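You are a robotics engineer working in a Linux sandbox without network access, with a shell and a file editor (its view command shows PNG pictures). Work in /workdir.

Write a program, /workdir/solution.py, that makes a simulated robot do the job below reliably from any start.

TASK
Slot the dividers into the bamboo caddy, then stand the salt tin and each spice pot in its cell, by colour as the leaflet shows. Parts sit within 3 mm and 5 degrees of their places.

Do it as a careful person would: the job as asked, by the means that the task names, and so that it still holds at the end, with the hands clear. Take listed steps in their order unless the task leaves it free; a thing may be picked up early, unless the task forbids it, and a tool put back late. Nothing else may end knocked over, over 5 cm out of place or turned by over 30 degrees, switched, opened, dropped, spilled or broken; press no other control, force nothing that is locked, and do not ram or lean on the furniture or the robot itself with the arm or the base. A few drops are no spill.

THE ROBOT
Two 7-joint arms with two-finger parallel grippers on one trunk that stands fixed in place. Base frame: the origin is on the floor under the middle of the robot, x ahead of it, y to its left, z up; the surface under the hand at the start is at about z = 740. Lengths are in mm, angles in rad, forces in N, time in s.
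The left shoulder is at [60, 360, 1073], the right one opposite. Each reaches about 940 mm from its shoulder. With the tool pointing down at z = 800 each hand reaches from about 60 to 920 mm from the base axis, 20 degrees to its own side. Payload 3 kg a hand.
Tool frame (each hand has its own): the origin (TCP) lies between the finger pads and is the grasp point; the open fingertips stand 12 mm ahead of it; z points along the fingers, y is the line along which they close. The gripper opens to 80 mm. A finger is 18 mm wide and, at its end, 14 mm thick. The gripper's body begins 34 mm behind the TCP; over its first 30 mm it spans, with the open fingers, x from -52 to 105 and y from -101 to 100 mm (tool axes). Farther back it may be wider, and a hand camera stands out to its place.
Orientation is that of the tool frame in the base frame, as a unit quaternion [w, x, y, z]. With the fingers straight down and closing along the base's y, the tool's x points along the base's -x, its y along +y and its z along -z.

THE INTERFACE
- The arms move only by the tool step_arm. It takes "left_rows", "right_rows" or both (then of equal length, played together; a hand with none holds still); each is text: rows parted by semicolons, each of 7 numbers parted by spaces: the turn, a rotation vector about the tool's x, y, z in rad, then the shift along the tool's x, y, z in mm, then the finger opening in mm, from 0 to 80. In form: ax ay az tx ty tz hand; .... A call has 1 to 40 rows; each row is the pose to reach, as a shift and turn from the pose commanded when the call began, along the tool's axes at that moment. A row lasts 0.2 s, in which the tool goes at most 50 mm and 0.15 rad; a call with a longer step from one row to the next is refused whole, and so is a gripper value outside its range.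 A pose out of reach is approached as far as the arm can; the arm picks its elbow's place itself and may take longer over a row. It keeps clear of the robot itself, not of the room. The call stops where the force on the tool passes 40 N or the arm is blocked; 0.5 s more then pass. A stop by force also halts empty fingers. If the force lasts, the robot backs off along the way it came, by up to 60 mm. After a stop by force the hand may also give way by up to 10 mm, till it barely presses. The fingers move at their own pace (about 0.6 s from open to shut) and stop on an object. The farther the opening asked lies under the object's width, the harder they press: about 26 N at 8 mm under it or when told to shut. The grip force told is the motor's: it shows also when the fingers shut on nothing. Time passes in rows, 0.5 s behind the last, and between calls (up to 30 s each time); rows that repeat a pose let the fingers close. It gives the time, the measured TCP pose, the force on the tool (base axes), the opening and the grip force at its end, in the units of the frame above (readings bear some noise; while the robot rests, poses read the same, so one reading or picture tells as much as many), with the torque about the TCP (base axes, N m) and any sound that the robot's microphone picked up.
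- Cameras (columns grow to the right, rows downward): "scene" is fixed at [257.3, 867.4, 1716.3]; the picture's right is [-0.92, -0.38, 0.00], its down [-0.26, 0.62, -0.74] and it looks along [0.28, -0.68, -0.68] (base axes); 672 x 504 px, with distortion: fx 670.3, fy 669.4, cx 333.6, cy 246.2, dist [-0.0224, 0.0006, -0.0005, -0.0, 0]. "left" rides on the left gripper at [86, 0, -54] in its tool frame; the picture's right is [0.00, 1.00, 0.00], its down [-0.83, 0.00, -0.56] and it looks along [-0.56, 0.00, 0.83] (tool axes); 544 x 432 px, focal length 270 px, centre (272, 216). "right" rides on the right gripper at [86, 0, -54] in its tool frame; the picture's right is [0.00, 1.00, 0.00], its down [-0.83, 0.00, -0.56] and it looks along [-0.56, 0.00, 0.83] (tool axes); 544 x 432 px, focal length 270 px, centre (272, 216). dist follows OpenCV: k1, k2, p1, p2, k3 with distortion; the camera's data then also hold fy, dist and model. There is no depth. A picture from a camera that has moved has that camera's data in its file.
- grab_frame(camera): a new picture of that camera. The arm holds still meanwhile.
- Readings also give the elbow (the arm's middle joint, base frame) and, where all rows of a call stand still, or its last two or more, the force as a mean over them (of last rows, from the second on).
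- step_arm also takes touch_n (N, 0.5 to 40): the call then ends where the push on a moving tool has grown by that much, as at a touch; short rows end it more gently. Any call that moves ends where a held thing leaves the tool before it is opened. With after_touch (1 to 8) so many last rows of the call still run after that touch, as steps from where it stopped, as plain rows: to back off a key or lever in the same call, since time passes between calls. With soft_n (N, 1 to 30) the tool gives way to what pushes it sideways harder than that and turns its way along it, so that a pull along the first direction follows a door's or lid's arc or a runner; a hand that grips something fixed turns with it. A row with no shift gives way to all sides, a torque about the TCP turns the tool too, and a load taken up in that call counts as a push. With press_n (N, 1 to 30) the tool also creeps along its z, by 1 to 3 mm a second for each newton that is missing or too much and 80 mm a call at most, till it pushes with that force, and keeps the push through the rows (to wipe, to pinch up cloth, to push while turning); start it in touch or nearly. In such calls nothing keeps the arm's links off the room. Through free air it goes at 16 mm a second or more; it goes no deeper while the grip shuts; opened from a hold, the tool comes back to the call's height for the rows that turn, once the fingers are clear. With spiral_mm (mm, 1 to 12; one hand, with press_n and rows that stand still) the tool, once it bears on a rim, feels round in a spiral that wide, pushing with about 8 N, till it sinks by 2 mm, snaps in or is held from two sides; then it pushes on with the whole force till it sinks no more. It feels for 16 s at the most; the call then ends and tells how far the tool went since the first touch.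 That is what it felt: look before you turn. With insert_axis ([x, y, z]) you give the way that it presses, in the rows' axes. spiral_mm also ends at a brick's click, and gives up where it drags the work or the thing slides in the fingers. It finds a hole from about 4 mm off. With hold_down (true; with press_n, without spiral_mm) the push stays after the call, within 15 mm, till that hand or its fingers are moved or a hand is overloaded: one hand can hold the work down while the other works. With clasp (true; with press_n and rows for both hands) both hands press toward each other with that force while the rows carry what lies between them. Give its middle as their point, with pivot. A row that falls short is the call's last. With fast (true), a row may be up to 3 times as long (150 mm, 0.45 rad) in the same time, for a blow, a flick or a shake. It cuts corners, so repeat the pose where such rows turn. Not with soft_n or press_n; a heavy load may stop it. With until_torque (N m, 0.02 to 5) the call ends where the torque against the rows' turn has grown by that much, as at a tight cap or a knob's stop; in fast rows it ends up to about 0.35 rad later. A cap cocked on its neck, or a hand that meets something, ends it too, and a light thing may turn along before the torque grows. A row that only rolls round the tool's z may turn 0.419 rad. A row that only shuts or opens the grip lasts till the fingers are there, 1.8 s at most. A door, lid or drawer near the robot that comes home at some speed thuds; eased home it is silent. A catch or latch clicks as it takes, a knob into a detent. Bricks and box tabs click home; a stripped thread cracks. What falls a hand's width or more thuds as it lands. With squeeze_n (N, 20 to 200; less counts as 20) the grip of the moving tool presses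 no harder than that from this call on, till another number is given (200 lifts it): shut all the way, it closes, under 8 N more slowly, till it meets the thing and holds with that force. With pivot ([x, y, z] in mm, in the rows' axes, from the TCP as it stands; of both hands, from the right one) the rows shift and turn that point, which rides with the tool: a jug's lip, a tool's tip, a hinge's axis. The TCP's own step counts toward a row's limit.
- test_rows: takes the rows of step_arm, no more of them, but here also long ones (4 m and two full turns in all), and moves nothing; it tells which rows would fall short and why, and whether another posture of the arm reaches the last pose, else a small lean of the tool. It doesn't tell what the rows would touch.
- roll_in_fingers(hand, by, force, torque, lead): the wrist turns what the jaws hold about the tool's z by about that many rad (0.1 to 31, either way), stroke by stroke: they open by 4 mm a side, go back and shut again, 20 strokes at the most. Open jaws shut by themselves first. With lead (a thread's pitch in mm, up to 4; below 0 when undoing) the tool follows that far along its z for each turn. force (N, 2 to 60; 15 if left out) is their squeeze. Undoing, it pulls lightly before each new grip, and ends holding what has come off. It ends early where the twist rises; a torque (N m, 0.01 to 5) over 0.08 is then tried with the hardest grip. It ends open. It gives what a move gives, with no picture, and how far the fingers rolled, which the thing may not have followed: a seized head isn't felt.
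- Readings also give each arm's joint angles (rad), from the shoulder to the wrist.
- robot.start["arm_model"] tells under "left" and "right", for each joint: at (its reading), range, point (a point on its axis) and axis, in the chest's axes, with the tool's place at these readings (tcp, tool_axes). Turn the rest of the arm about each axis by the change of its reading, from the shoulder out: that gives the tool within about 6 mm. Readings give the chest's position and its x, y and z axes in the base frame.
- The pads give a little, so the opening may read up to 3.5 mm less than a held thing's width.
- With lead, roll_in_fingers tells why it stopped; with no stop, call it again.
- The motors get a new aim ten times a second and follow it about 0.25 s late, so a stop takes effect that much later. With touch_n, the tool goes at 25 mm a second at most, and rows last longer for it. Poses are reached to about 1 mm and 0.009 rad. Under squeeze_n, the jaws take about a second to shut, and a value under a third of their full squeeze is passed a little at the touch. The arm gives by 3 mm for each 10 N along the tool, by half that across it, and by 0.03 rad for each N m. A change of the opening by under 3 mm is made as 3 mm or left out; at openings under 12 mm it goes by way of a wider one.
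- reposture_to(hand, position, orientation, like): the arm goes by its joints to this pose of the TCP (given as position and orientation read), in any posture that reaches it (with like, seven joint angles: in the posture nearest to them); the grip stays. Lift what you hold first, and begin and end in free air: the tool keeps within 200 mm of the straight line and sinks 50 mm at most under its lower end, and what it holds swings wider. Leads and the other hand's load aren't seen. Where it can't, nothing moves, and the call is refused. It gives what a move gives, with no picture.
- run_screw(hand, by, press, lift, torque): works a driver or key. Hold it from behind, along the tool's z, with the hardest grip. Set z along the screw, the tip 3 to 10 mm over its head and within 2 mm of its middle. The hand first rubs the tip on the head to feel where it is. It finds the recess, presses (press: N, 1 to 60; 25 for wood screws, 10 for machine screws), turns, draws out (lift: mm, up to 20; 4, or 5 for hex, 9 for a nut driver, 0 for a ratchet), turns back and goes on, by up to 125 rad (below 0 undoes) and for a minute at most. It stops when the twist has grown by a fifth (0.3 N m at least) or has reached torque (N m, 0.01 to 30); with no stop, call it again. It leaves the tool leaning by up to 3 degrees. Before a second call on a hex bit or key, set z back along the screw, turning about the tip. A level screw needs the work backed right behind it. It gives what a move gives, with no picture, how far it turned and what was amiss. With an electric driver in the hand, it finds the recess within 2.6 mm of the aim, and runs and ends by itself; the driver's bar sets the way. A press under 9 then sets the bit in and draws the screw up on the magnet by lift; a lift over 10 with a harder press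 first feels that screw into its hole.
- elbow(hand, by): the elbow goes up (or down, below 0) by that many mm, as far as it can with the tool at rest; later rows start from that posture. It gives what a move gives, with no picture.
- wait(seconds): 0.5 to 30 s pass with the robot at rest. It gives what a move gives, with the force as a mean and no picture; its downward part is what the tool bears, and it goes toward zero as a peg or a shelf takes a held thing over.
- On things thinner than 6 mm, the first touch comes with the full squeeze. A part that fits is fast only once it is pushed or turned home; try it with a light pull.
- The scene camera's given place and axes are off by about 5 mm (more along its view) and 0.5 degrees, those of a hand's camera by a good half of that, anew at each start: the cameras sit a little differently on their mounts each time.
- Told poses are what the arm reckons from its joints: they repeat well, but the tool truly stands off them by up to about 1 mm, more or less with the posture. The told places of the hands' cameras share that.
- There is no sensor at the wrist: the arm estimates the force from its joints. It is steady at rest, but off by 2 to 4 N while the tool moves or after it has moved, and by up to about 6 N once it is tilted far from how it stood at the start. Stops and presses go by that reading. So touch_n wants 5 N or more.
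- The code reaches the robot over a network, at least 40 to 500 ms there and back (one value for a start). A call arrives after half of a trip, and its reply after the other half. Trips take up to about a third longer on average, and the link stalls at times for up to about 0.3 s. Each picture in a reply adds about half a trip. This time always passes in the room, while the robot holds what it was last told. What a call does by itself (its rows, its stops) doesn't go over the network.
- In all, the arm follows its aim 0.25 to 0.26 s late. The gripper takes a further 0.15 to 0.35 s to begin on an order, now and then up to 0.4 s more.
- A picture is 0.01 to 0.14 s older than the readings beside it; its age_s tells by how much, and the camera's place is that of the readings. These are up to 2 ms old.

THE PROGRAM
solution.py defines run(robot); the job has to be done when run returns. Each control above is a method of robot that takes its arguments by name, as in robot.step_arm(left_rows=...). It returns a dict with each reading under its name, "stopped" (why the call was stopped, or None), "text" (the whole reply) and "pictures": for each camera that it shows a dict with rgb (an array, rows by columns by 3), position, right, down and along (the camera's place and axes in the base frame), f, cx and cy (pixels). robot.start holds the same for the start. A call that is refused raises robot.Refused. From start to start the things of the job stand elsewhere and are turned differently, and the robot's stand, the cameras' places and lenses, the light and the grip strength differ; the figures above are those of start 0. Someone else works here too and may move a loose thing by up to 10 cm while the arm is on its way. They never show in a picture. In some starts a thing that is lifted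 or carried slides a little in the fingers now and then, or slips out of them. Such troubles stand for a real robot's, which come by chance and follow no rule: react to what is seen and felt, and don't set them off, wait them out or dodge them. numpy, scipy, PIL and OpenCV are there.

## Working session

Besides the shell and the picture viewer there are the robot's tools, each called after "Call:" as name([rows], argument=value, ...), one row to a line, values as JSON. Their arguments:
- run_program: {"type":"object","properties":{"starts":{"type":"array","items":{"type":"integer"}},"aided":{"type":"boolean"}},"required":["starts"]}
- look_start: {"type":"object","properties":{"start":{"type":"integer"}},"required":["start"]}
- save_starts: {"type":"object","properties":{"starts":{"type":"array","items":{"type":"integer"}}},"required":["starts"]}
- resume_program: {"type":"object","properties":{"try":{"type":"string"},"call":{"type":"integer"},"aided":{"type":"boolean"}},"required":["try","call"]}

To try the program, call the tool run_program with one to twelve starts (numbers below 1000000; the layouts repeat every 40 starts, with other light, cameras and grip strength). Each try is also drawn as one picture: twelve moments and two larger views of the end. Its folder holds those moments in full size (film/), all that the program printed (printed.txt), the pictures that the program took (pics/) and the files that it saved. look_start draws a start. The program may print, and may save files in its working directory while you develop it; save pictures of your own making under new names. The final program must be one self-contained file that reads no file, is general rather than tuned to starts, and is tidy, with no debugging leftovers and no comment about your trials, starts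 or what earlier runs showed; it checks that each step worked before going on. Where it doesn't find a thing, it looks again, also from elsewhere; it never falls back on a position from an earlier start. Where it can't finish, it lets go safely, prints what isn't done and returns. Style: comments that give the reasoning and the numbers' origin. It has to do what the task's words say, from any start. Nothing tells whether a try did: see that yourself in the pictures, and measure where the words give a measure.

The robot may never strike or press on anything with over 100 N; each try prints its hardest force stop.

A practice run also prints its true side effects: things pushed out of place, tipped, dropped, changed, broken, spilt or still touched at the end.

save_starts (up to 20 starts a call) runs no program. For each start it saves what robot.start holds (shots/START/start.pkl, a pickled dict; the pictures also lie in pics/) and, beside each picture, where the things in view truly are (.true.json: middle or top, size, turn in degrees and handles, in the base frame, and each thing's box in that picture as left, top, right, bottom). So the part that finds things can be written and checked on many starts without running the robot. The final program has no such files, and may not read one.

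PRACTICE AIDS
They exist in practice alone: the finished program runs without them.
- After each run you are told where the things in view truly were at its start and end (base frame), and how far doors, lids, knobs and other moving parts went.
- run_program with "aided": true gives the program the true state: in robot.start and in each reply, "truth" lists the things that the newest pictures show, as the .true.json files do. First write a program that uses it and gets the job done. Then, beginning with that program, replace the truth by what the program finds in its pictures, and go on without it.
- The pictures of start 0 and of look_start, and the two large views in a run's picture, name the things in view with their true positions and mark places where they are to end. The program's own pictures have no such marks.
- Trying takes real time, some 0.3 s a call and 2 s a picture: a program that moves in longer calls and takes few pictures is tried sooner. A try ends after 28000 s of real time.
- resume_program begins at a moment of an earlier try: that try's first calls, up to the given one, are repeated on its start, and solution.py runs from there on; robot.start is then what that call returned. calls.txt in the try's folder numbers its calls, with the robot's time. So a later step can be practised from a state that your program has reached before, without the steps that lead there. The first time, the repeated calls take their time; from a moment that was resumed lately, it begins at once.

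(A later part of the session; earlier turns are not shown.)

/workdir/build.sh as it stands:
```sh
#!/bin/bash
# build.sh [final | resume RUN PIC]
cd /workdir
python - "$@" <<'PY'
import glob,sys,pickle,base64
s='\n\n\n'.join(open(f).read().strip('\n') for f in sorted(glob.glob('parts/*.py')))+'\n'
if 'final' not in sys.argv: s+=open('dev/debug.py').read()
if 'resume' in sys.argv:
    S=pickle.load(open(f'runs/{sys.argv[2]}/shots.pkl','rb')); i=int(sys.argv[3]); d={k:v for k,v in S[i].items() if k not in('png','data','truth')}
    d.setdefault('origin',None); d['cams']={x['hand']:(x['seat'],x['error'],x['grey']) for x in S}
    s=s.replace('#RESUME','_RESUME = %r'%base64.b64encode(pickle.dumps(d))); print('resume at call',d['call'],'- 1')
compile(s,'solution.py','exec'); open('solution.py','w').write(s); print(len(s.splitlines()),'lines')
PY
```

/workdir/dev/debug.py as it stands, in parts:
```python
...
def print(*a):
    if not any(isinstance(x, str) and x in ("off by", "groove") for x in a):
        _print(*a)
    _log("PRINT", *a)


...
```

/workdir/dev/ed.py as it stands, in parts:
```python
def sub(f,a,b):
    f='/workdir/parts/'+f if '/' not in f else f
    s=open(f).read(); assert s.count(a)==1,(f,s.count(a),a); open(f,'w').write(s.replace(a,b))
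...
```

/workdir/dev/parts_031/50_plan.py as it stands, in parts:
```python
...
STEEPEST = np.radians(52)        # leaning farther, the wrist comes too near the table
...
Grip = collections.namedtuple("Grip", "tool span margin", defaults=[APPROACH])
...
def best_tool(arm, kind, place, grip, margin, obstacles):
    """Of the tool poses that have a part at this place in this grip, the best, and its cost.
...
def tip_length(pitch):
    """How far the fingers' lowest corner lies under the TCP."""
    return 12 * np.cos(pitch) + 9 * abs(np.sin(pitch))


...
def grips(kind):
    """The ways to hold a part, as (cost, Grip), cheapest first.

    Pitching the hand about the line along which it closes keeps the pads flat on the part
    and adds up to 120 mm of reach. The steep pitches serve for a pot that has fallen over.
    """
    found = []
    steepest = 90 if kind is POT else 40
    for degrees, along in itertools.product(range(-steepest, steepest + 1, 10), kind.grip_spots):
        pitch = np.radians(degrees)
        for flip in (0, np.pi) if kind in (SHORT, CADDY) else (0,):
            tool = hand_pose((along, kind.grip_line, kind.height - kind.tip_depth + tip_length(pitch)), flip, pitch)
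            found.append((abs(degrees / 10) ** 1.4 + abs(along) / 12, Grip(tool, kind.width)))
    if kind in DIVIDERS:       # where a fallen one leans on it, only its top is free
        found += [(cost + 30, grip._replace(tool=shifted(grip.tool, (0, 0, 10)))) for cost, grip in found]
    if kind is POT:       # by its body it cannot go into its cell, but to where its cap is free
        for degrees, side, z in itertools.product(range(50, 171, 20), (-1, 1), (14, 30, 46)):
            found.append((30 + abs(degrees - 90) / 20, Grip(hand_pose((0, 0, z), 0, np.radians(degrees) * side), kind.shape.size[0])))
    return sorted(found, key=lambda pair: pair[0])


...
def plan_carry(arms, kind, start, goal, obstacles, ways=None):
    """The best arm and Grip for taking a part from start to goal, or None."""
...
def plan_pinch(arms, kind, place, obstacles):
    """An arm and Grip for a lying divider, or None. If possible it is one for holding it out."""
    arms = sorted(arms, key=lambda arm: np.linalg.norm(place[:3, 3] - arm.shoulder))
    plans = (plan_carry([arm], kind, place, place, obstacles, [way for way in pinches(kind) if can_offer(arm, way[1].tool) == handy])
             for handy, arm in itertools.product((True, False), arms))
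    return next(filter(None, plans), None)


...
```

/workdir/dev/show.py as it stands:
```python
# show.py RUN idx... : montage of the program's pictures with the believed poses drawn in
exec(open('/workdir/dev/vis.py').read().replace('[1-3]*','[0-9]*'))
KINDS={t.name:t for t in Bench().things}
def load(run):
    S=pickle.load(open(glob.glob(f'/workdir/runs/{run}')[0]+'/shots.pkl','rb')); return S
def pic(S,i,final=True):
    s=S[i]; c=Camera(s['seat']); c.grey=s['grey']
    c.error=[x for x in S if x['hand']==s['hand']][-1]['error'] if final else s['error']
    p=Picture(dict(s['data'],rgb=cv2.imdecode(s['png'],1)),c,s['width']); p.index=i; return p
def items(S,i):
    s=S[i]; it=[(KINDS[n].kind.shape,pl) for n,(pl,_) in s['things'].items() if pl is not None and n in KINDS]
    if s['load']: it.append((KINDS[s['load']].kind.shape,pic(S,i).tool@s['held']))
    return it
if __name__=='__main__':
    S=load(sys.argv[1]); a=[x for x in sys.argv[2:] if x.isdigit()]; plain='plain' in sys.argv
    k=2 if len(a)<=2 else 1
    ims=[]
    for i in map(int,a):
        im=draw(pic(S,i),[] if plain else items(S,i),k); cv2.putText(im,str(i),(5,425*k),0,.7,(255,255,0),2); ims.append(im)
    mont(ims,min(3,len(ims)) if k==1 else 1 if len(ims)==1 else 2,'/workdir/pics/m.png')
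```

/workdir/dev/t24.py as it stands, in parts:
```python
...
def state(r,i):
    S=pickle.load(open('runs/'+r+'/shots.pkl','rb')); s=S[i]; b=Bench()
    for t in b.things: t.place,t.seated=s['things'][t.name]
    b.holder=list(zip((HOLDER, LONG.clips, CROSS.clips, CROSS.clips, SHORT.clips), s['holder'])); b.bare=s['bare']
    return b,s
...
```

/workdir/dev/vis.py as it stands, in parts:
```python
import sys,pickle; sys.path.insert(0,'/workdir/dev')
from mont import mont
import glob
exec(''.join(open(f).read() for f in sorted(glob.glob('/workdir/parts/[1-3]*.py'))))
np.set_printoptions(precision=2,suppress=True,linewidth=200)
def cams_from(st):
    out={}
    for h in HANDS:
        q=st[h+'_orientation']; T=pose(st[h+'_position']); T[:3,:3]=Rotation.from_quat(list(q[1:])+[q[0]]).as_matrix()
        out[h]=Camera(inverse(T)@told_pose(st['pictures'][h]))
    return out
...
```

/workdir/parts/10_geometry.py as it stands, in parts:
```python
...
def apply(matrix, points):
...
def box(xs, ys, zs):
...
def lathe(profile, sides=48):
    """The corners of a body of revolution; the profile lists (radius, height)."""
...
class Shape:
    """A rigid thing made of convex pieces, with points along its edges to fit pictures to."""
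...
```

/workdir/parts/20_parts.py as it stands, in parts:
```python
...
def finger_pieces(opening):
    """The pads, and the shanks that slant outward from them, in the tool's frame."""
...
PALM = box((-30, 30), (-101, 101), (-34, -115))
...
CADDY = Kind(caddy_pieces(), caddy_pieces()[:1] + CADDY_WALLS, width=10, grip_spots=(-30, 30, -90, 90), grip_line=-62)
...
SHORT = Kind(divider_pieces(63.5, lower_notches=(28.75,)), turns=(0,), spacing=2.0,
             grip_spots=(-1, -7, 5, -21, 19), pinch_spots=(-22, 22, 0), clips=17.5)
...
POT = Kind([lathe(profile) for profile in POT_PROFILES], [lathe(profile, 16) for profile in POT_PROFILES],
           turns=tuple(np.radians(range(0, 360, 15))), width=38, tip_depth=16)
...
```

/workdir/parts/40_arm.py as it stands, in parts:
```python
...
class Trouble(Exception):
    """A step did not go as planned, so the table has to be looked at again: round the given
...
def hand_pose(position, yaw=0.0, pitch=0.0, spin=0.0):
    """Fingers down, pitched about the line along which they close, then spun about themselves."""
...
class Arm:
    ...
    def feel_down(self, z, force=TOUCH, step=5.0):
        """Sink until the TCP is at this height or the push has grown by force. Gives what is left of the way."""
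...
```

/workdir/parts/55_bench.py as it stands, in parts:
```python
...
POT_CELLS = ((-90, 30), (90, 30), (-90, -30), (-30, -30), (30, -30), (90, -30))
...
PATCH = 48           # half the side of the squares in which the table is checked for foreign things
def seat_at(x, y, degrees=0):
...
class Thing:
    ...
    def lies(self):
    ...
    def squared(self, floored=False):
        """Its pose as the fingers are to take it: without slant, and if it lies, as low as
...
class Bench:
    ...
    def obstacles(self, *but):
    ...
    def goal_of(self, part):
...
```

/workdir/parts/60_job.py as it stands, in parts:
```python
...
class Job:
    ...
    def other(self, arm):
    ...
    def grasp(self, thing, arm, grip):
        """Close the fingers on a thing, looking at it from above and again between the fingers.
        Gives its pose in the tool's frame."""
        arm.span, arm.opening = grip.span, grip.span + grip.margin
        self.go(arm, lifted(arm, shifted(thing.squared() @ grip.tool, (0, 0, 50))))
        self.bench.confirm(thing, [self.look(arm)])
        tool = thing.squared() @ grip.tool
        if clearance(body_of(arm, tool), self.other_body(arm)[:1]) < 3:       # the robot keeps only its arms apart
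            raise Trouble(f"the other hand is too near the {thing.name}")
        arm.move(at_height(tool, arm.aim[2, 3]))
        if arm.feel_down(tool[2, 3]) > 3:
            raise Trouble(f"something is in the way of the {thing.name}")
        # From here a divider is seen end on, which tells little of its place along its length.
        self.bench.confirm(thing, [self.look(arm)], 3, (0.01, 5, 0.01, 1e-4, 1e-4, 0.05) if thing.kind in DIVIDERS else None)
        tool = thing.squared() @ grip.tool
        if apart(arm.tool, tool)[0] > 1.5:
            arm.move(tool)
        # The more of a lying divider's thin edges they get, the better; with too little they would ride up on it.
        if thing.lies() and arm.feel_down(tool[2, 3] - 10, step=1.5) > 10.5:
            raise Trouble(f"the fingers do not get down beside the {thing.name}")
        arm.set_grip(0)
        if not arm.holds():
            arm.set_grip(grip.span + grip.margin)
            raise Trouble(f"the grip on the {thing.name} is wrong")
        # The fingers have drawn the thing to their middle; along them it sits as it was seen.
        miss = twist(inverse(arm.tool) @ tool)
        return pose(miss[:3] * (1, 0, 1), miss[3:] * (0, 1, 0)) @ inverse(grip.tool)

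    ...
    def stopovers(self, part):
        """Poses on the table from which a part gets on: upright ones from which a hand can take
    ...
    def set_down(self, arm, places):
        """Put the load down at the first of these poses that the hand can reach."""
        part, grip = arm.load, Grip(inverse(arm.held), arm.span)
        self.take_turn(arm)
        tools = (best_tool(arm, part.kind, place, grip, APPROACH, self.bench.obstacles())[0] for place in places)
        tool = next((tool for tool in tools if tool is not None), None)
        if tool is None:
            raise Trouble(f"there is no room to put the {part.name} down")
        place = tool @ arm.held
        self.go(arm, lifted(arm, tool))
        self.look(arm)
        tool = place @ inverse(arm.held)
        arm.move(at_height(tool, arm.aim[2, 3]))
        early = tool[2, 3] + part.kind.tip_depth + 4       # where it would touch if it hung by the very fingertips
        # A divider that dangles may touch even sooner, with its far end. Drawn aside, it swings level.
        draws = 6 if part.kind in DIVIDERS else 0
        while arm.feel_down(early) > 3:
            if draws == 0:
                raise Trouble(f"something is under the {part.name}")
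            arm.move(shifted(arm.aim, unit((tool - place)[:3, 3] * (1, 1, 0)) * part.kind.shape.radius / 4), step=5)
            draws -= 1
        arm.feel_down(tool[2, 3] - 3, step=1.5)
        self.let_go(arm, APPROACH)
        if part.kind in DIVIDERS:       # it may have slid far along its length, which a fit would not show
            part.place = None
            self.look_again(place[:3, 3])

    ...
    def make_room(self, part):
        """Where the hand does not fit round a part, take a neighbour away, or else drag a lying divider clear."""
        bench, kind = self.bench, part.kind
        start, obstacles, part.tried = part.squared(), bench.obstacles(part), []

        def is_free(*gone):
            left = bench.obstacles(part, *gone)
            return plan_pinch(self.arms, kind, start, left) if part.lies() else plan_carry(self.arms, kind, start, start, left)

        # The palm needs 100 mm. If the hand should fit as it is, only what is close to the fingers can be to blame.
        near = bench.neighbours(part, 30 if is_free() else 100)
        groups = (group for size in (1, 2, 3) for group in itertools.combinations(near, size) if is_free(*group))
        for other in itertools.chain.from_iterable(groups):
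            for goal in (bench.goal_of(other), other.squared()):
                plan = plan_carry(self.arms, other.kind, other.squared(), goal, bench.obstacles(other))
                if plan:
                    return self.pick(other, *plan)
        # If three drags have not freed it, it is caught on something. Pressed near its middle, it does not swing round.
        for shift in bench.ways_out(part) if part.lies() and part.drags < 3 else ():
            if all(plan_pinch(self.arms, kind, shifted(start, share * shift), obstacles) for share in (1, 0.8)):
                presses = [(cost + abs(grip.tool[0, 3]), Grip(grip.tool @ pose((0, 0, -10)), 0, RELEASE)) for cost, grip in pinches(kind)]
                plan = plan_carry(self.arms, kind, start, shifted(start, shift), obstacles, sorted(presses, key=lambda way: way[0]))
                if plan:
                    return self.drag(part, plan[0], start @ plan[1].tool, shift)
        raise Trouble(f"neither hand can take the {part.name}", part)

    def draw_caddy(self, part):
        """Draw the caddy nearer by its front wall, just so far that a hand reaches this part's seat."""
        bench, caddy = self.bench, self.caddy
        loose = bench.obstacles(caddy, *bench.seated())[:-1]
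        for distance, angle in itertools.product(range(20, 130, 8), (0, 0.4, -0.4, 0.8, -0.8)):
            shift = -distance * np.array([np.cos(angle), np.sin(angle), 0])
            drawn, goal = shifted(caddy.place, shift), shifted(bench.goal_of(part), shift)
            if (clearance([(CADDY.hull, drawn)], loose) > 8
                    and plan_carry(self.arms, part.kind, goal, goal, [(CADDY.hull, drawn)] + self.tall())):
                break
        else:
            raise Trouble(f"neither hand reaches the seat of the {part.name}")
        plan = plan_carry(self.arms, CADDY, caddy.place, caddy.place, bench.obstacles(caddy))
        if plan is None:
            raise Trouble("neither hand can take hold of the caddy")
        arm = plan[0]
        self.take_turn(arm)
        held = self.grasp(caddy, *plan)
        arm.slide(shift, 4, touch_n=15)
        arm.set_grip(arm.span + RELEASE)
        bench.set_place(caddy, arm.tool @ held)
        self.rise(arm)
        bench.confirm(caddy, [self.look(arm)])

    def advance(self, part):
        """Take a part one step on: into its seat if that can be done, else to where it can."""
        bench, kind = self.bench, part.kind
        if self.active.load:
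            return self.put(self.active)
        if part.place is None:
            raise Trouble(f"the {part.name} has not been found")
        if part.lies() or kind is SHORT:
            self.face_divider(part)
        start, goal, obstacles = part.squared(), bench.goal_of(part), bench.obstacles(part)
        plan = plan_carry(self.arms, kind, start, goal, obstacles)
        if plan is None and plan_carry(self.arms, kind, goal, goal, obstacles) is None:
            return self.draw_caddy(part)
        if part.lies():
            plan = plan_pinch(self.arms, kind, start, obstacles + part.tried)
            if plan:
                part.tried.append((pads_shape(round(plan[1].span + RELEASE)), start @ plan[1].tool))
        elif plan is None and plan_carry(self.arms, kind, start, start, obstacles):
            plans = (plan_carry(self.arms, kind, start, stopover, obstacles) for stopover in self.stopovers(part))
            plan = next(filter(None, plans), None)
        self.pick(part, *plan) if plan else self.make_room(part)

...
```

```bash
cd /workdir && cat parts/40_arm.py; cat parts/20_parts.py
```

```text
# ----------------------------------------------------------------------------
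# The arms
# ----------------------------------------------------------------------------

FINGERS_DOWN = pose(turn=(0, np.pi, 0))      # with the camera toward the robot
# From the arm's model: upper arm and forearm are 327 and 392 mm long, the forearm's own axis
# dips 12 degrees more than its line, and the wrist lies 207 mm behind the TCP and 88 mm to its side.
UPPER_ARM, FOREARM, FOREARM_DIP, WRIST_BACK, WRIST_ASIDE = 327.0, 392.0, np.radians(12), 207.0, 88.0
FULL_STRETCH = UPPER_ARM + FOREARM
ROLL_RANGE, BEND_RANGE = 2.86, 0.576         # of the last joint either way, and of the wrist backward
SPARE = 8.0                                  # of the stretch, kept for corrections
ROW_SHIFT, ROW_TURN = 40.0, 0.13             # a little under what a row may ask
FULL_OPENING = 80.0
HIGH_Z = 1060.0                              # about where the hands start, clear of everything
TOUCH = 7.0                                  # clear of the 2 to 4 N by which the force is off in motion


class Trouble(Exception):
    """A step did not go as planned, so the table has to be looked at again: round the given
    thing, or else under the hand."""

    def __init__(self, message, thing=None):
        super().__init__(message)
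        self.thing = thing


def hand_pose(position, yaw=0.0, pitch=0.0, spin=0.0):
    """Fingers down, pitched about the line along which they close, then spun about themselves."""
    return pose(position, (0, 0, yaw)) @ pose(turn=(0, pitch, 0)) @ pose(turn=(0, 0, spin)) @ FINGERS_DOWN


def apart(first, second):
    """The distance and the angle between two poses."""
    return np.linalg.norm(twist(inverse(first) @ second).reshape(2, 3), axis=1)


class Arm:
    def __init__(self, robot, hand):
        self.robot, self.hand = robot, hand
        self.side = 1 if hand == "left" else -1
        self.shoulder = np.array(robot.start["chest position"]) + (60, 360 * self.side, 0)
        self.opening = FULL_OPENING
        self.load, self.held = None, None      # the thing in the fingers, its pose in the tool's frame
        self.span = 0.0                        # and its width between them
        self.bite = 0.0                        # the opening that was read as they closed on it
        self._read(robot.start)
        self.ranges = np.array(robot.start["arm_model"][hand]["range"])
        self.easy_posture = robot.start["arm_model"][hand]["at"]       # elbow up, fingers down
        self.aim = self.tool                   # the pose last commanded, from which rows count
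        self.camera = Camera(inverse(self.tool) @ told_pose(robot.start["pictures"][hand]))

    def _read(self, reply):
        w, x, y, z = reply[self.hand + "_orientation"]
        self.tool = pose(reply[self.hand + "_position"], Rotation.from_quat((x, y, z, w)).as_rotvec())
        self.width, self.joints = reply[self.hand + "_grip_width"], np.array(reply[self.hand + "_joint angles"])

    def holds(self):
        """Whether the fingers stand at the load's width. The pads give by up to 3.5 mm."""
        return abs(self.width - self.span) < 4

    def dangles(self):
        """Whether a divider has slid till it hangs by a corner. On that the pads give more than
        on its face; otherwise the opening is steady to 0.2 mm."""
        return self.load is not None and self.load.kind in DIVIDERS and self.width < self.bite - 0.6

    def pinches(self):
        """Whether it holds a divider by its edges."""
        return self.load is not None and self.load.kind in DIVIDERS and self.span > self.load.kind.height / 2

    def bearing(self, point):
        return np.arctan2(point[1] - self.shoulder[1], point[0] - self.shoulder[0])

    def roll(self, tool):
        """How far the last joint stands from the middle of its range, which lies 45 degrees inward."""
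        yaw = np.arctan2(-tool[0, 1], tool[1, 1])
        return wrap(yaw - self.bearing(tool[:3, 3]) + self.side * np.pi / 4)

    def wrist(self, tool):
        """Where the wrist lies, from the shoulder, with the elbow up."""
        axis = tool[:3, 2]
        flange = tool[:3, 3] - WRIST_BACK * axis - self.shoulder
        outward = unit(flange * (1, 1, 0))
        return flange - WRIST_ASIDE * unit(outward - (outward @ axis) * axis)

    def stretch(self, tool):
        return np.linalg.norm(self.wrist(tool))

    def bend(self, tool):
        """How far the wrist bends backward, as it does when the hand leans out close to the trunk."""
        wrist, length = self.wrist(tool), min(self.stretch(tool), FULL_STRETCH)
        dip = FOREARM_DIP - np.arcsin(unit(wrist)[2]) + np.arccos((FOREARM ** 2 + length ** 2 - UPPER_ARM ** 2) / (2 * FOREARM * length))
        return dip - np.arctan2(-tool[2, 2], tool[:3, 2] @ unit(wrist * (1, 1, 0)))

    def reaches(self, tool, spare=SPARE):
        return (240 < self.stretch(tool) < FULL_STRETCH - spare
                and abs(self.roll(tool)) < ROLL_RANGE - 0.2 and self.bend(tool) < BEND_RANGE - 0.2)

    def line(self, start, end, step=ROW_SHIFT):
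        """Poses on the straight way to the end, turning the way round that the last joint allows."""
        yaw = self.roll(end) - self.roll(start) + wrap(self.bearing(end[:3, 3]) - self.bearing(start[:3, 3]))
        rest = twist(inverse(pose(turn=(0, 0, yaw)) @ start) @ end)[3:]
        shift = end[:3, 3] - start[:3, 3]
        count = int(max(np.linalg.norm(shift) / step, (abs(yaw) + np.linalg.norm(rest)) / ROW_TURN)) + 1
        facing = shifted(start, -start[:3, 3])
        return [pose(start[:3, 3] + part * shift, (0, 0, part * yaw)) @ facing @ pose(turn=part * rest)
                for part in np.arange(1, count + 1) / count]

    def path(self, waypoints, step=ROW_SHIFT):
        """Poses along the waypoints. The arm lags a row and a bit behind, so it rests at each corner."""
        return [place for start, end in itertools.pairwise((self.aim, *waypoints)) for place in (*self.line(start, end, step), end)]

    def rows(self, poses):
        steps = (twist(inverse(self.aim) @ place) for place in poses)
        text = "; ".join(" ".join(f"{value:.5f}" for value in (*step[3:], *step[:3], self.opening)) for step in steps)
        return {self.hand + "_rows": text}

    def passes(self, waypoints, other, goal):
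        """Whether the robot would let this arm go by the waypoints, and then the other one to its goal."""
        first, then = self.path(waypoints)[::-3][::-1], other.path([goal], 20)
        rows = self.rows(first + first[-1:] * len(then)) | other.rows([other.aim] * len(first) + then)
        return "would meet" not in self.robot.test_rows(**rows)["text"]

    def follow(self, poses, **options):
        """Play poses as rows. Gives the reason if the last one was not reached, else None."""
        while poses:
            # A call takes 40 rows, and a rotation vector wraps at half a turn.
            batch = list(itertools.takewhile(lambda place: apart(self.aim, place)[1] < 2.8, poses[:40]))
            try:
                reply = self.robot.step_arm(**self.rows(batch), **options)
            except self.robot.Refused as refusal:
                raise Trouble(f"a move of the {self.hand} arm was refused: {refusal}") from refusal
            self._read(reply)
            self.aim, poses = batch[-1], poses[len(batch):]
            # After a stop, or where the arm fell short, the rows count from where it stands.
            short = apart(self.aim, self.tool)
            if reply["stopped"] or (short > (2.5, 0.02)).any():
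                self.aim = self.tool
            if reply["stopped"] or (short > (6, 0.06)).any():
                return reply["stopped"] or "it fell short"
        return None

    def move(self, *waypoints, step=ROW_SHIFT, **options):
        """Go through free air."""
        stopped = self.follow(self.path(waypoints, step), **options)
        if stopped:
            raise Trouble(f"the {self.hand} arm did not arrive: {stopped}")

    def slide(self, shift, step=ROW_SHIFT, **options):
        """Shift without turning, as far as the arm gets."""
        count = int(np.linalg.norm(shift) / step) + 1
        self.follow([shifted(self.aim, np.multiply(shift, part)) for part in np.arange(1, count + 1) / count], **options)

    def reposture(self, goal):
        """Go to a high pose by the joints, in the easiest posture. Gives whether the robot took that on."""
        self.slide((0, 0, HIGH_Z - self.aim[2, 3]))       # for the tool may sink on its way
        try:
            self._read(self.robot.reposture_to(hand=self.hand, position=goal[:3, 3].tolist(), like=self.easy_posture,
                                               orientation=np.roll(Rotation.from_matrix(goal[:3, :3]).as_quat(), 1).tolist()))
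        except self.robot.Refused:
            return False
        self.aim = self.tool
        return True

    def unwind(self, margin=0.1):
        """Take up an easy posture again if a joint is all but at its end, or within the margin
        for the three that wind up as the arm swings its elbow round."""
        if (np.abs(self.ranges - self.joints[:, None]).min(1) <= (margin, 0.1, margin, 0.1, margin, 0.1, 0.1)).any():
            x, y, _ = self.tool[:3, 3]
            self.reposture(hand_pose((np.clip(x, 450, 600), y, HIGH_Z), self.bearing((x, y))))

    def feel_down(self, z, force=TOUCH, step=5.0):
        """Sink until the TCP is at this height or the push has grown by force. Gives what is left of the way."""
        self.slide((0, 0, z - self.tool[2, 3]), step, touch_n=force)
        return self.tool[2, 3] - z

    def centre(self, point, target):
        """Shift level until a point of the tool stands over the target.

        The arm takes up its aim in steps of about 1 mm, so half of that is the best to be had,
        and the aim is nudged by less than a step so that the right one is not skipped.
        """
        for _ in range(5):
            miss = (target - apply(self.tool, point)) * (1, 1, 0)
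            if np.abs(miss).max() < 0.55:
                break
            miss *= np.abs(miss) > 0.4
            self.follow([shifted(self.aim, np.sign(miss) * np.maximum(np.abs(miss) - 0.5, 0.5))] * 2)

        self.opening = min(float(opening), FULL_OPENING)
        self.follow([self.aim] * 2)

    def look(self):
        picture = Picture(self.robot.grab_frame(camera=self.hand)["pictures"][self.hand], self.camera, self.width)
        self.tool = picture.tool       # the same pose as the readings, but told with more digits
        return picture
# ----------------------------------------------------------------------------
# The parts. All sizes were measured from close pictures; each part's origin
# lies in the middle of its underside, with x along its length.
# ----------------------------------------------------------------------------

SLOT = 7.0           # width of grooves and notches; the dividers are 6 thick
LEAD_IN = 1.5        # chamfer at the mouths of the slots and at the dividers' lower corners
FLOOR, RIM = 6.0, 46.0     # of the caddy, over its underside
HOLDER_FLOOR = 8.0


def caddy_pieces():
    """Outer walls 6 thick, lined with 4 mm boards that leave the grooves open between them.

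    Seen from the front (the side with the plate and three grooves), x runs right and y back.
    """
    pieces = [box((-121, 121), (-61, 61), (0, FLOOR))]
    pieces += [box((-127, 127), (s * 61, s * 67), (0, RIM)) for s in (-1, 1)]
    pieces += [box((s * 121, s * 127), (-61, 61), (0, RIM)) for s in (-1, 1)]
    for yaw, offset, half, grooves in ((0, 59, 121, (-60, 60)), (0, -59, 121, (-60, 0, 60)),
                                       (np.pi / 2, 119, 57, (0,)), (np.pi / 2, -119, 57, (0,))):
        ends = [-half] + [groove + s * SLOT / 2 for groove in grooves for s in (-1, 1)] + [half]
        for x0, x1 in zip(ends[::2], ends[1::2]):
            liner = plank(x0, x1, FLOOR, RIM, 2, [(x, RIM) for x in (x0, x1) if abs(x) != half])
            pieces.append(apply(pose(turn=(0, 0, yaw)) @ pose((0, offset, 0)), liner))
    return pieces


def divider_pieces(length, lower_notches=(), upper_notches=()):
    """A board 6 thick and 40 high, with notches to half its height at the given x."""
    pieces = []
    for z0, z1, edge, notches in ((0, 20, 0, lower_notches), (20, 40, 40, upper_notches)):
        ends = [-length / 2] + [notch + s * SLOT / 2 for notch in notches for s in (-1, 1)] + [length / 2]
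        for x0, x1 in zip(ends[::2], ends[1::2]):
            if x1 > x0:
                pieces.append(plank(x0, x1, z0, z1, 3, [(x, edge) for x in (x0, x1) if edge == 0 or abs(x) < length / 2]))
    return pieces


def finger_pieces(opening):
    """The pads, and the shanks that slant outward from them, in the tool's frame."""
    pad = box((-9, 9), (0, 14), (-6, 12))
    shank = np.vstack([box((-9, 9), (6, 14), (-6,)), box((-11, 11), (14, 27), (-24, -45))])
    return [(piece + (0, opening / 2, 0)) * (1, s, 1) for s in (-1, 1) for piece in (pad, shank)]


PALM = box((-30, 30), (-101, 101), (-34, -115))


@functools.cache
def fingers_shape(opening):
    """What a hand camera sees of its own gripper."""
    return Shape(finger_pieces(opening) + [PALM], 30)


@functools.cache
def pads_shape(opening):
    return Shape(finger_pieces(opening)[::2], 8)


@functools.cache
def hand_shape(opening):
    """All of the gripper: fingers, body, the block on its back, camera with its stay, wrist."""
    return Shape(finger_pieces(opening) + [
        PALM, box((-52, -30), (-19, 19), (-43, -85)),
        np.vstack([box((72, 110), (-16, 16), (-56, -72)), box((84, 98), (-16, 16), (-42,)), box((30,), (-8, 8), (-98,))]),
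        lathe([(60, -115), (60, -270)], 8)], 8)


class Kind:
    """A sort of part: its exact shape, a plain one for keeping clear of it, and how to hold it."""

    def __init__(self, pieces, hull=None, turns=(0, np.pi), spacing=4.0,
                 width=6.0, tip_depth=22.0, grip_spots=(0,), grip_line=0.0, pinch_spots=(), clips=0.0):
        self.shape = Shape(pieces, spacing)
        corners = self.shape.corners
        self.hull = Shape(hull or [box(*zip(corners.min(0), corners.max(0)))], 8)
        self.height = self.shape.size[2]
        self.turns = turns                 # the turns about z that leave it the same
        self.width = width                 # between the fingers
        self.tip_depth = tip_depth         # how far the fingertips reach down from its top
        self.grip_spots = grip_spots       # at which x the fingers may take it,
        self.grip_line = grip_line         # and at which y
        self.pinch_spots = pinch_spots     # at which x they take a divider that lies flat
        # The two pairs of clips in which a divider stands on the holder, at this x and its opposite.
        self.clips = Shape([box((x - 6, x + 6), (-7.5, 7.5), (0, 10)) for x in (-clips, clips)], 8)


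CADDY_WALLS = [box(xs, ys, (0, RIM)) for s in (-1, 1)
               for xs, ys in (((-127, 127), (s * 57, s * 67)), ((s * 117, s * 127), (-57, 57)))]
CADDY = Kind(caddy_pieces(), caddy_pieces()[:1] + CADDY_WALLS, width=10, grip_spots=(-30, 30, -90, 90), grip_line=-62)
# The grip spots keep the fingers off the upper notches, and inside the cells once the divider is home;
# those near its ends serve to take it from the other hand. The short one has a tab at its +x end.
LONG = Kind(divider_pieces(241, upper_notches=(-60, 0, 60)), spacing=2.5,
            grip_spots=(-15, 15, -30, 30, -45, 45, -76, 76), pinch_spots=(44, 30, 16, 74, 106), clips=89)
CROSS = Kind(divider_pieces(121, lower_notches=(0,)), spacing=2.5,
             grip_spots=(-22, 22, -32, 32, -46, 46), pinch_spots=(50, 18, 0, 30, 56), clips=39.5)
SHORT = Kind(divider_pieces(63.5, lower_notches=(28.75,)), turns=(0,), spacing=2.0,
             grip_spots=(-1, -7, 5, -21, 19), pinch_spots=(-22, 22, 0), clips=17.5)
DIVIDERS = (LONG, CROSS, SHORT)
# A pot is held by its cap, 18 high: between the bodies of pots in their cells no finger fits.
POT_PROFILES = ([(23, 0), (25, 2), (25, 58), (18.5, 68)], [(19, 68), (19, 86)])
POT = Kind([lathe(profile) for profile in POT_PROFILES], [lathe(profile, 16) for profile in POT_PROFILES],
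           turns=tuple(np.radians(range(0, 360, 15))), width=38, tip_depth=16)
POT.shape.glossy = True
TIN = Kind([rounded_box(108, 48, 4, [(2, 0), (0, 2), (0, 72)]),
            rounded_box(109, 49, 5, [(0.5, 72), (0, 73), (0, 80), (2, 82)])]
           + [box((-50, 50), (s * 24, s * 24.2), (2, 29)) for s in (-1, 1)],         # its teal bands
           width=49, tip_depth=26, grip_spots=(0, -15, 15))

# The leaflet is a sheet of 420 x 300 that leans back by 30 degrees on a foot 193 deep;
# its origin is under the middle of its lower edge.
SHEET = pose((0, 0, 5), (-np.pi / 6, 0, 0))
SHEET_CORNERS = apply(SHEET, box((-210, 210), (0, 1), (0, 300)))
LEAFLET = Kind([SHEET_CORNERS], [np.vstack([SHEET_CORNERS, box((-210, 210), (0, 193), (0,))])], turns=(0,), spacing=8)

HOLDER = Shape([box((-120, 120), (-62, 62), (0, HOLDER_FLOOR))], 8)       # its plate
TABLE = Shape([box((0, 1200), (-900, 900), (TABLE_Z - 200, TABLE_Z))], 400)
```

```bash
cd /workdir && python dev/show.py 035_start81 82 83 84 plain 2>&1 | tail -3
```

```text
(no output)
```

View /workdir/pics/m.png

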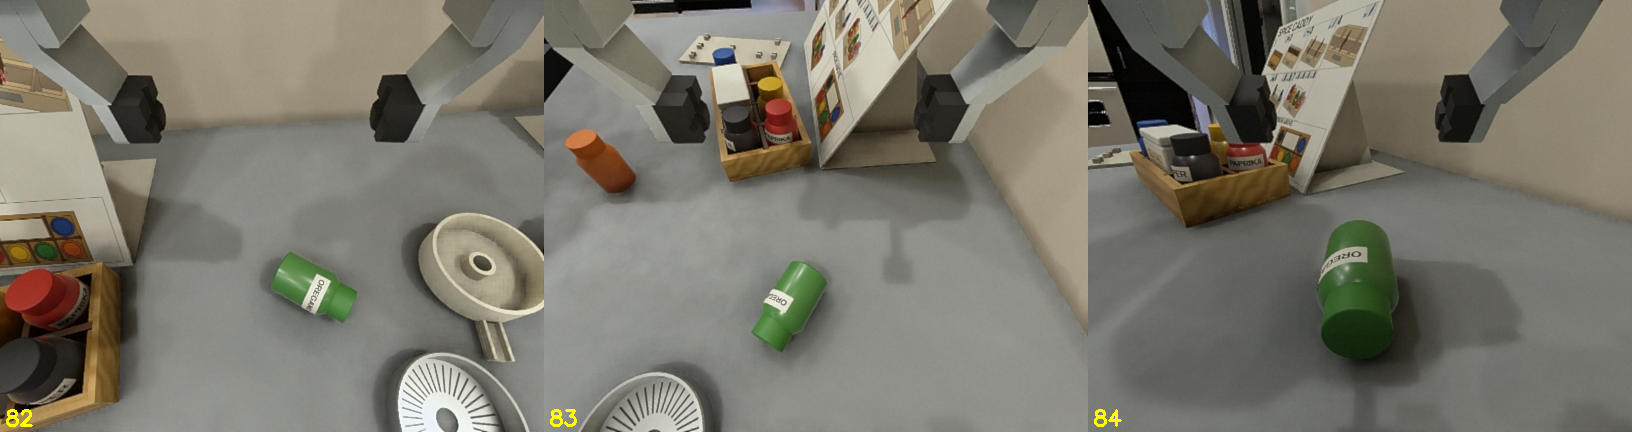

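```bash
cd /workdir && cp -r parts dev/parts_035 && cat dev/ed.py && cat > /tmp/e1.py <<'EOF'
exec(open('dev/ed.py').read())
sub('20_parts.py','''PALM = box((-30, 30), (-101, 101), (-34, -115))
''','''PALM = box((-30, 30), (-101, 101), (-34, -115))
CAMERA = Shape([np.vstack([box((72, 110), (-16, 16), (-56, -72)), box((84, 98), (-16, 16), (-42,)), box((30,), (-8, 8), (-98,))])], 8)
''')
sub('20_parts.py','''    return Shape(finger_pieces(opening) + [
        PALM, box((-52, -30), (-19, 19), (-43, -85)),
        np.vstack([box((72, 110), (-16, 16), (-56, -72)), box((84, 98), (-16, 16), (-42,)), box((30,), (-8, 8), (-98,))]),
        lathe([(60, -115), (60, -270)], 8)], 8)
''','''    return Shape(finger_pieces(opening) + [
        PALM, box((-52, -30), (-19, 19), (-43, -85)), *CAMERA.pieces, lathe([(60, -115), (60, -270)], 8)], 8)
''')
EOF
sed -n 1,165p parts/10_geometry.py | grep -n "class Shape" -A60 | head -90
```

```text
def sub(f,a,b):
    f='/workdir/parts/'+f if '/' not in f else f
    s=open(f).read(); assert s.count(a)==1,(f,s.count(a),a); open(f,'w').write(s.replace(a,b))
def between(f,a,z,b):
    f='/workdir/parts/'+f if '/' not in f else f
    s=open(f).read(); i=s.index(a); j=s.index(z,i+1) if z else len(s); open(f,'w').write(s[:i]+b+s[j:])
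113:class Shape:
114-    """A rigid thing made of convex pieces, with points along its edges to fit pictures to."""
115-
116-    def __init__(self, pieces, spacing=4.0):
117-        hulls = [ConvexHull(piece) for piece in pieces]
118-        self.pieces, self.corners = pieces, np.vstack(pieces)
119-        self.planes = [np.unique(hull.equations.round(6), axis=0) for hull in hulls]
120-        self.centre = (self.corners.min(0) + self.corners.max(0)) / 2
121-        self.size = np.ptp(self.corners, axis=0)
122-        self.radius = np.linalg.norm(self.corners - self.centre, axis=1).max()
123-        rows = []
124-        for index, hull in enumerate(hulls):
125-            edges = np.array(list(self._edge_points(hull, spacing)))
126-            # Where two pieces meet there is a seam or a hollow corner, and no clean edge.
127-            for other, planes in enumerate(self.planes):
128-                if other != index:
129-                    edges = edges[(edges[:, 0] @ planes[:, :3].T + planes[:, 3]).max(1) > 0.05]
130-            rows.append(edges)
131-        self.points, self.tangents, self.face_a, self.face_b = np.vstack(rows).transpose(1, 0, 2)
132-        self.sharp = (self.face_a * self.face_b).sum(1) < 0.3
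133-        self.glossy = False      # then its rim mirrors the table, and the edges inside its outline often fail to show
134-
135-    @staticmethod
136-    def _edge_points(hull, spacing):
137-        for face, neighbours in enumerate(hull.neighbors):
138-            for corner, other in enumerate(neighbours):
139-                a, b = hull.equations[face, :3], hull.equations[other, :3]
140-                if other > face and a @ b < 0.9999:
141-                    start, end = hull.points[np.delete(hull.simplices[face], corner)]
142-                    count = max(1, round(np.linalg.norm(end - start) / spacing))
143-                    for k in range(count):
144-                        yield start + (end - start) * (k + 0.5) / count, unit(end - start), a, b
145-
146-    def hides(self, eye, points, margin):
147-        """Which points this shape, grown by the margin, hides from the eye (all in its frame)."""
148-        rays = points - eye
149-        along = np.clip(rays @ (self.centre - eye) / (rays * rays).sum(1), 0, 1)
150-        near = np.linalg.norm(eye + along[:, None] * rays - self.centre, axis=1) < self.radius + margin + 1
151-        hidden = np.zeros(len(points), bool)
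152-        if near.any():
153-            for planes in self.planes:
154-                height = planes[:, :3] @ eye + planes[:, 3] - margin
155-                rate = rays[near] @ planes[:, :3].T
156-                cross = -height / np.where(np.abs(rate) < 1e-9, 1e-9, rate)
157-                enter = np.where(rate < -1e-9, cross, 0).max(1)
158-                hidden[near] |= enter < np.where(rate < -1e-9, 1, np.minimum(cross, 1)).min(1)
159-        return hidden
160-
161-    def gap(self, points):
162-        """A lower bound of each point's distance from the shape (in its frame); below 0 inside."""
163-        return np.min([(points @ planes[:, :3].T + planes[:, 3]).max(1) for planes in self.planes], axis=0)
164-
165-
```

```bash
cd /workdir && cat dev/t36.py; cat dev/t24.py; grep -n "tried" -r dev/debug.py parts
```

```text
exec(open('/workdir/dev/t24.py').read().split("if __name__")[0])
def trial(run,name):
    b,s=state(run,-1); j=Job(R); j.bench,j.caddy=b,b.caddy
    for pot,cell in zip(b.pots,POT_CELLS): pot.seat=seat_at(*cell)
    j.pick=lambda p,a,g: print('  pick',p.name,a.hand); j.drag=lambda p,a,t,sh: print('  drag',sh); j.face_divider=lambda p:None
    t0=time.time()
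    try: j.advance([t for t in b.parts if t.name==name][0])
    except Trouble as e: print('  ',e)
    print(run,name,round(time.time()-t0,1),'s')
trial('034_start75','blue pot'); trial('034_start76','long divider'); trial('034_start74','salt tin'); trial('030_start9','left cross divider'); trial('029_start32','left cross divider')
exec(open('/workdir/solution.py').read().split('# ---------------- development')[0])
import pickle,time,glob,sys
np.set_printoptions(precision=0,suppress=True)
st=pickle.load(open('/workdir/shots/1/start.pkl','rb'))
class R: start=st
arms=[Arm(R,h) for h in HANDS]
def state(r,i):
    S=pickle.load(open('runs/'+r+'/shots.pkl','rb')); s=S[i]; b=Bench()
    for t in b.things: t.place,t.seated=s['things'][t.name]
    b.holder=list(zip((HOLDER, LONG.clips, CROSS.clips, CROSS.clips, SHORT.clips), s['holder'])); b.bare=s['bare']
    return b,s
if __name__=='__main__':
    b,s=state('029_start9',17); d=b.dividers[0]
    print(len(b.bare))
    for place in b.free_spots(d,LYING):
        plan=plan_pinch(arms,LONG,place,b.obstacles())
        print(place[:3,3],round(np.degrees(yaw_of(place))),plan and (plan[0].hand,can_offer(plan[0],plan[1].tool)), best_tool(arms[0],LONG,place,Grip(inverse(s['held']),40),APPROACH,b.obstacles())[1])
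    b,s=state('029_start32',-1); d=b.dividers[1]
    print(d.place[:3,3], [sh for sh in b.ways_out(d)])
parts/60_job.py:203:        part.origin, part.place, part.seated, part.tried = part.place, None, False, []
parts/60_job.py:457:        start, obstacles, part.tried = part.squared(), bench.obstacles(part), []
parts/60_job.py:518:            plan = plan_pinch(self.arms, kind, start, obstacles + part.tried)
parts/60_job.py:520:                part.tried.append((pads_shape(round(plan[1].span + RELEASE)), start @ plan[1].tool))
parts/55_bench.py:38:        self.tried = []          # the pads' (shape, pose) wherever they have failed to pinch it
```

```bash
cd /workdir && cat >> /tmp/e1.py <<'EOF'
sub('50_plan.py','''    and adds up to 120 mm of reach. The steep pitches serve for a pot that has fallen over.
''','''    and adds up to 120 mm of reach. The steep pitches serve to shift a pot that has fallen over;
    there 90 degrees is best, as it keeps the camera high over whatever else is on the table.
''')
sub('50_plan.py','''        pitch = np.radians(degrees)
        for flip in (0, np.pi) if kind in (SHORT, CADDY) else (0,):
            tool = hand_pose((along, kind.grip_line, kind.height - kind.tip_depth + tip_length(pitch)), flip, pitch)
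            found.append((abs(degrees / 10) ** 1.4 + abs(along) / 12, Grip(tool, kind.width)))
''','''        pitch = np.radians(degrees)
        rank = abs(degrees) / 10 if abs(pitch) < STEEPEST else 15 - abs(degrees) / 10
        for flip in (0, np.pi) if kind in (SHORT, CADDY) else (0,):
            tool = hand_pose((along, kind.grip_line, kind.height - kind.tip_depth + tip_length(pitch)), flip, pitch)
            found.append((rank ** 1.4 + abs(along) / 12, Grip(tool, kind.width)))
''')
sub('55_bench.py','''        self.tried = []          # the pads' (shape, pose) wherever they have failed to pinch it
''','''        self.tried = []          # (shape, pose) of pads or camera where taking it has failed, to be kept clear of
''')
sub('60_job.py','''        if arm.feel_down(tool[2, 3]) > 3:
            raise Trouble(f"something is in the way of the {thing.name}")
        # From here''','''        if arm.feel_down(tool[2, 3]) > 3:
            thing.tried.append((CAMERA, arm.tool))       # foreign things are not mapped; so the next try comes down otherwise
            raise Trouble(f"something is in the way of the {thing.name}")
        # From here''')
sub('60_job.py','''            if draws == 0:
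                raise Trouble(f"something is under the {part.name}")
''','''            if draws == 0:
                self.bench.bare = [spot for spot in self.bench.bare if np.linalg.norm(spot[:2, 3] - place[:2, 3]) > 2 * PATCH]
                raise Trouble(f"something is under the {part.name}")
''')
sub('60_job.py','''        start, goal, obstacles = part.squared(), bench.goal_of(part), bench.obstacles(part)
        plan = plan_carry(self.arms, kind, start, goal, obstacles)
        if plan is None and plan_carry(self.arms, kind, goal, goal, obstacles) is None:
            return self.draw_caddy(part)
        if part.lies():
            plan = plan_pinch(self.arms, kind, start, obstacles + part.tried)
''','''        start, goal, obstacles = part.squared(), bench.goal_of(part), bench.obstacles(part) + part.tried
        plan = plan_carry(self.arms, kind, start, goal, obstacles)
        if plan is None and plan_carry(self.arms, kind, goal, goal, bench.obstacles(part)) is None:
            return self.draw_caddy(part)
        if part.lies():
            plan = plan_pinch(self.arms, kind, start, obstacles)
''')
sub('60_job.py','''caddy.place, caddy.place, bench.obstacles(caddy))''','''caddy.place, caddy.place, bench.obstacles(caddy) + caddy.tried)''')
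sub('60_job.py','''other.squared(), goal, bench.obstacles(other))''','''other.squared(), goal, bench.obstacles(other) + other.tried)''')
EOF
python /tmp/e1.py && ./build.sh && cat > dev/t37.py <<'EOF'
exec(open('/workdir/dev/t24.py').read().split("if __name__")[0])
b,s=state('035_start81',84); j=Job(R); j.bench,j.caddy=b,b.caddy
b.pots=[b.pots[i] for i in range(6)]
for pot,cell in zip(b.pots,POT_CELLS): pot.seat=seat_at(*cell)
g=[t for t in b.parts if t.name=='green pot'][0]
def pick(p,a,gr):
    tool=p.squared()@gr.tool; cam=apply(tool,(91,0,-56))
    print('pick',p.name,a.hand,'tcp',tool[:3,3],'lean',np.degrees(np.arccos(-tool[2,2])).round(),'cam',cam,'span',gr.span); p.tried.append((CAMERA,tool))
j.pick=pick
for k in range(8):
    t0=time.time()
    try: j.advance(g)
    except Trouble as e: print(e)
    print('  ',round(time.time()-t0,1),'s')
EOF
python dev/t37.py
```

```text
2101 lines
pick green pot right tcp [ 705. -256.  765.] lean 20.0 cam [ 645. -342.  787.] span 38
   4.4 s
pick green pot right tcp [ 744. -200.  765.] lean 0.0 cam [ 692. -275.  821.] span 50.0
   5.4 s
neither hand can take the green pot
   0.8 s
pick green pot right tcp [ 705. -256.  765.] lean 20.0 cam [ 645. -342.  787.] span 38
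   4.0 s
pick green pot right tcp [ 744. -200.  765.] lean 0.0 cam [ 692. -275.  821.] span 50.0
   4.7 s
neither hand can take the green pot
   0.5 s
pick green pot right tcp [ 705. -256.  765.] lean 20.0 cam [ 645. -342.  787.] span 38
   3.9 s
pick green pot right tcp [ 744. -200.  765.] lean 0.0 cam [ 692. -275.  821.] span 50.0
   4.4 s
```

```bash
cd /workdir && cat > dev/t38.py <<'EOF'
exec(open('/workdir/dev/t37.py').read().split("for k in range(8)")[0])
start=g.squared(); ob=b.obstacles(g)
so=next(s for s in j.stopovers(g) if plan_carry(j.arms,POT,start,s,ob))
print(so[:3,3],so[:3,2]*100)
for cost,gr in grips(POT):
    if cost<31:
        print(round(cost,1),gr.span,round(np.degrees(np.arctan2(gr.tool[0,2],-gr.tool[2,2]))),[round(best_tool(j.arms[1],POT,p,gr,m,ob)[1],1) for p,m in((start,24),(so,9))])
EOF
python dev/t38.py | grep -v "inf, inf"
```

```text
[560.  43. 765.] [   0. -100.    0.]
12.3 38 -90 [np.float64(0.2), inf]
15.2 38 -80 [np.float64(0.4), inf]
18.4 38 -70 [np.float64(0.5), np.float64(2.6)]
21.7 38 -60 [np.float64(0.7), np.float64(0.7)]
30.0 50.0 -90 [np.float64(0.2), inf]
30.0 50.0 -90 [np.float64(0.2), inf]
30.0 50.0 -90 [np.float64(0.2), inf]
```

```bash
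cd /workdir && ./build.sh resume 035_start81 84 && sed -n 258,266p runs/035_start81/calls.txt | cut -c1-100; grep -n "RESUME" -A28 dev/debug.py | tail -45
```

```text
resume at call 263 - 1
2101 lines
258 468.7 s step_arm
259 468.9 s grab_frame
260 472.6 s step_arm
261 472.8 s grab_frame
262 479.4 s step_arm
263 479.7 s grab_frame
264 481.0 s step_arm
265 486.4 s step_arm
266 487.5 s step_arm
126:_RESUME = None
127-_MODEL = {'left': {'at': [0.07767, -0.05568, 0.12514, 2.16613, 0.0082, 1.03009, 0.19722], 'range': [[-2.86234, 2.86234], [-1.72788, 1.72788], [-2.86234, 2.86234], [0.10472, 3.03687], [-2.86234, 2.86234], [-0.57596, 3.12414], [-3.64774, 2.07694]]}, 'right': {'at': [0.22881, -0.25168, 0.14888, 2.36649, 0.04311, 1.02398, 0.35046], 'range': [[-2.86234, 2.86234], [-1.72788, 1.72788], [-2.86234, 2.86234], [0.10472, 3.03687], [-2.86234, 2.86234], [-0.57596, 3.12414], [-3.64774, 2.07694]]}}
128:#RESUME
129:if _RESUME:
130-    import base64 as _b64
131-    _init = Job.__init__
132-
133-    def _init2(self, robot):
134-        _init(self, robot)
135:        s = _pickle.loads(_b64.b64decode(_RESUME))
136-        _STATE["job"] = self
137-        for pot, cell in zip(self.bench.pots, POT_CELLS):
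138-            pot.seat = seat_at(*cell)
139-        for t in self.bench.things:
140-            t.place, t.seated = s["things"][t.name]
141-        self.bench.bare = s.get("bare") or [on_table(*c) for c in sorted(itertools.product(range(420, 700, 35), range(-140, 141, 35)), key=lambda xy: np.hypot(xy[0] - 540, xy[1]))]
142-        self.bench.holder = list(zip((HOLDER, LONG.clips, CROSS.clips, CROSS.clips, SHORT.clips), s.get("holder", ())))
143-        for arm in self.arms:
144-            arm.camera.told_seat, arm.camera.error, arm.camera.grey = s["cams"][arm.hand]
145-            arm.opening = min(arm.width, 80.0)
146-            if arm.hand == s["hand"]:
147-                self.active = arm
148-                if s["load"]:
149-                    arm.load, arm.held, arm.opening = next(t for t in self.bench.things if t.name == s["load"]), s["held"], 0.0
150-                    arm.load.origin, arm.span, arm.bite = s["origin"], arm.load.kind.width, 6.1
151-        self.surveyed = True
152-        self.bench.dividers[0].origin = np.eye(4)
153-    Job.__init__ = _init2
154-    _arm_init = Arm.__init__
155-
156-    def _arm_init2(self, robot, hand):
157-        robot.start.setdefault("pictures", {}).setdefault(hand, dict(position=(0, 0, 0), right=(1, 0, 0), down=(0, 1, 0), along=(0, 0, 1)))
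158-        robot.start.setdefault("arm_model", _MODEL)
159-        _arm_init(self, robot, hand)
160-    Arm.__init__ = _arm_init2
161-
162-
163-def run(robot):
```

Call:
resume_program(try="035_start81", call=262, aided=true)

```text
start 81: the program ran to its end; ended at 608 s after 55 calls; force stops 0; side effects: none; picture: runs/036_start81/film.png
truly, at the start (base frame, mm): bamboo caddy middle [680.0, 121.0, 763.0], turned 101.0 degrees; long divider middle [639.0, 437.0, 768.0], turned -14.0 degrees; cross divider middle [579.0, 406.0, 768.0], turned -14.0 degrees; cross divider middle [569.0, 362.0, 768.0], turned -14.0 degrees; short divider middle [703.0, 352.0, 768.0], turned -14.0 degrees; paprika pot middle [631.0, -161.0, 783.0], turned -94.0 degrees; turmeric pot middle [777.0, -83.0, 783.0], turned -118.0 degrees; oregano pot middle [760.0, -177.0, 783.0], turned -173.0 degrees; cumin pot middle [468.0, 2.0, 783.0], turned -166.0 degrees; pepper pot middle [601.0, -58.0, 783.0], turned -91.0 degrees; juniper pot middle [537.0, -159.0, 783.0], turned -163.0 degrees; sea salt tin middle [475.0, 149.0, 781.0], turned -133.0 degrees; pulp strainer middle [595.0, -330.0, 755.0], turned -90.0 degrees; spouted juice bowl middle [716.0, -421.0, 762.0], turned -102.0 degrees; divider holder middle [628.0, 393.0, 749.0], turned -104.0 degrees; drip dish middle [555.0, -475.0, 749.0], turned -90.0 degrees
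truly, at the end (base frame, mm): bamboo caddy middle [683.0, 120.0, 763.0], turned 101.0 degrees; long divider middle [683.0, 120.0, 766.0], turned -79.0 degrees; cross divider middle [695.0, 61.0, 766.0], turned 11.0 degrees; cross divider middle [672.0, 179.0, 766.0], turned 11.0 degrees; short divider middle [712.0, 125.0, 766.0], turned -169.0 degrees; paprika pot middle [730.0, 36.0, 789.0], turned -21.0 degrees; turmeric pot middle [718.0, 96.0, 789.0], turned -146.0 degrees; oregano pot middle [708.0, 156.0, 789.0], turned -35.0 degrees; cumin pot middle [696.0, 214.0, 789.0], turned -116.0 degrees; pepper pot middle [670.0, 26.0, 789.0], turned -82.0 degrees; juniper pot middle [637.0, 202.0, 789.0], turned -152.0 degrees; sea salt tin middle [654.0, 115.0, 787.0], turned -79.0 degrees; drip dish middle [555.0, -475.0, 749.0], turned -90.0 degrees; pulp strainer middle [595.0, -330.0, 755.0], turned -90.0 degrees; divider holder middle [628.0, 394.0, 749.0], turned -104.0 degrees
Done.
[55 calls, 15 pictures, robot 607.8 s, real 247 s]
```

```bash
cd /workdir && ./build.sh && cat runs/036_start81/printed.txt | tail -3; grep -E "^(PICK|PRINT|SET_DOWN)" runs/036_start81/log.txt | head
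```

```text
2101 lines
Done.
[55 calls, 15 pictures, robot 607.8 s, real 247 s]
PICK green pot right 
SET_DOWN right 
PICK green pot left 
PICK orange pot left 
PRINT Done.
```

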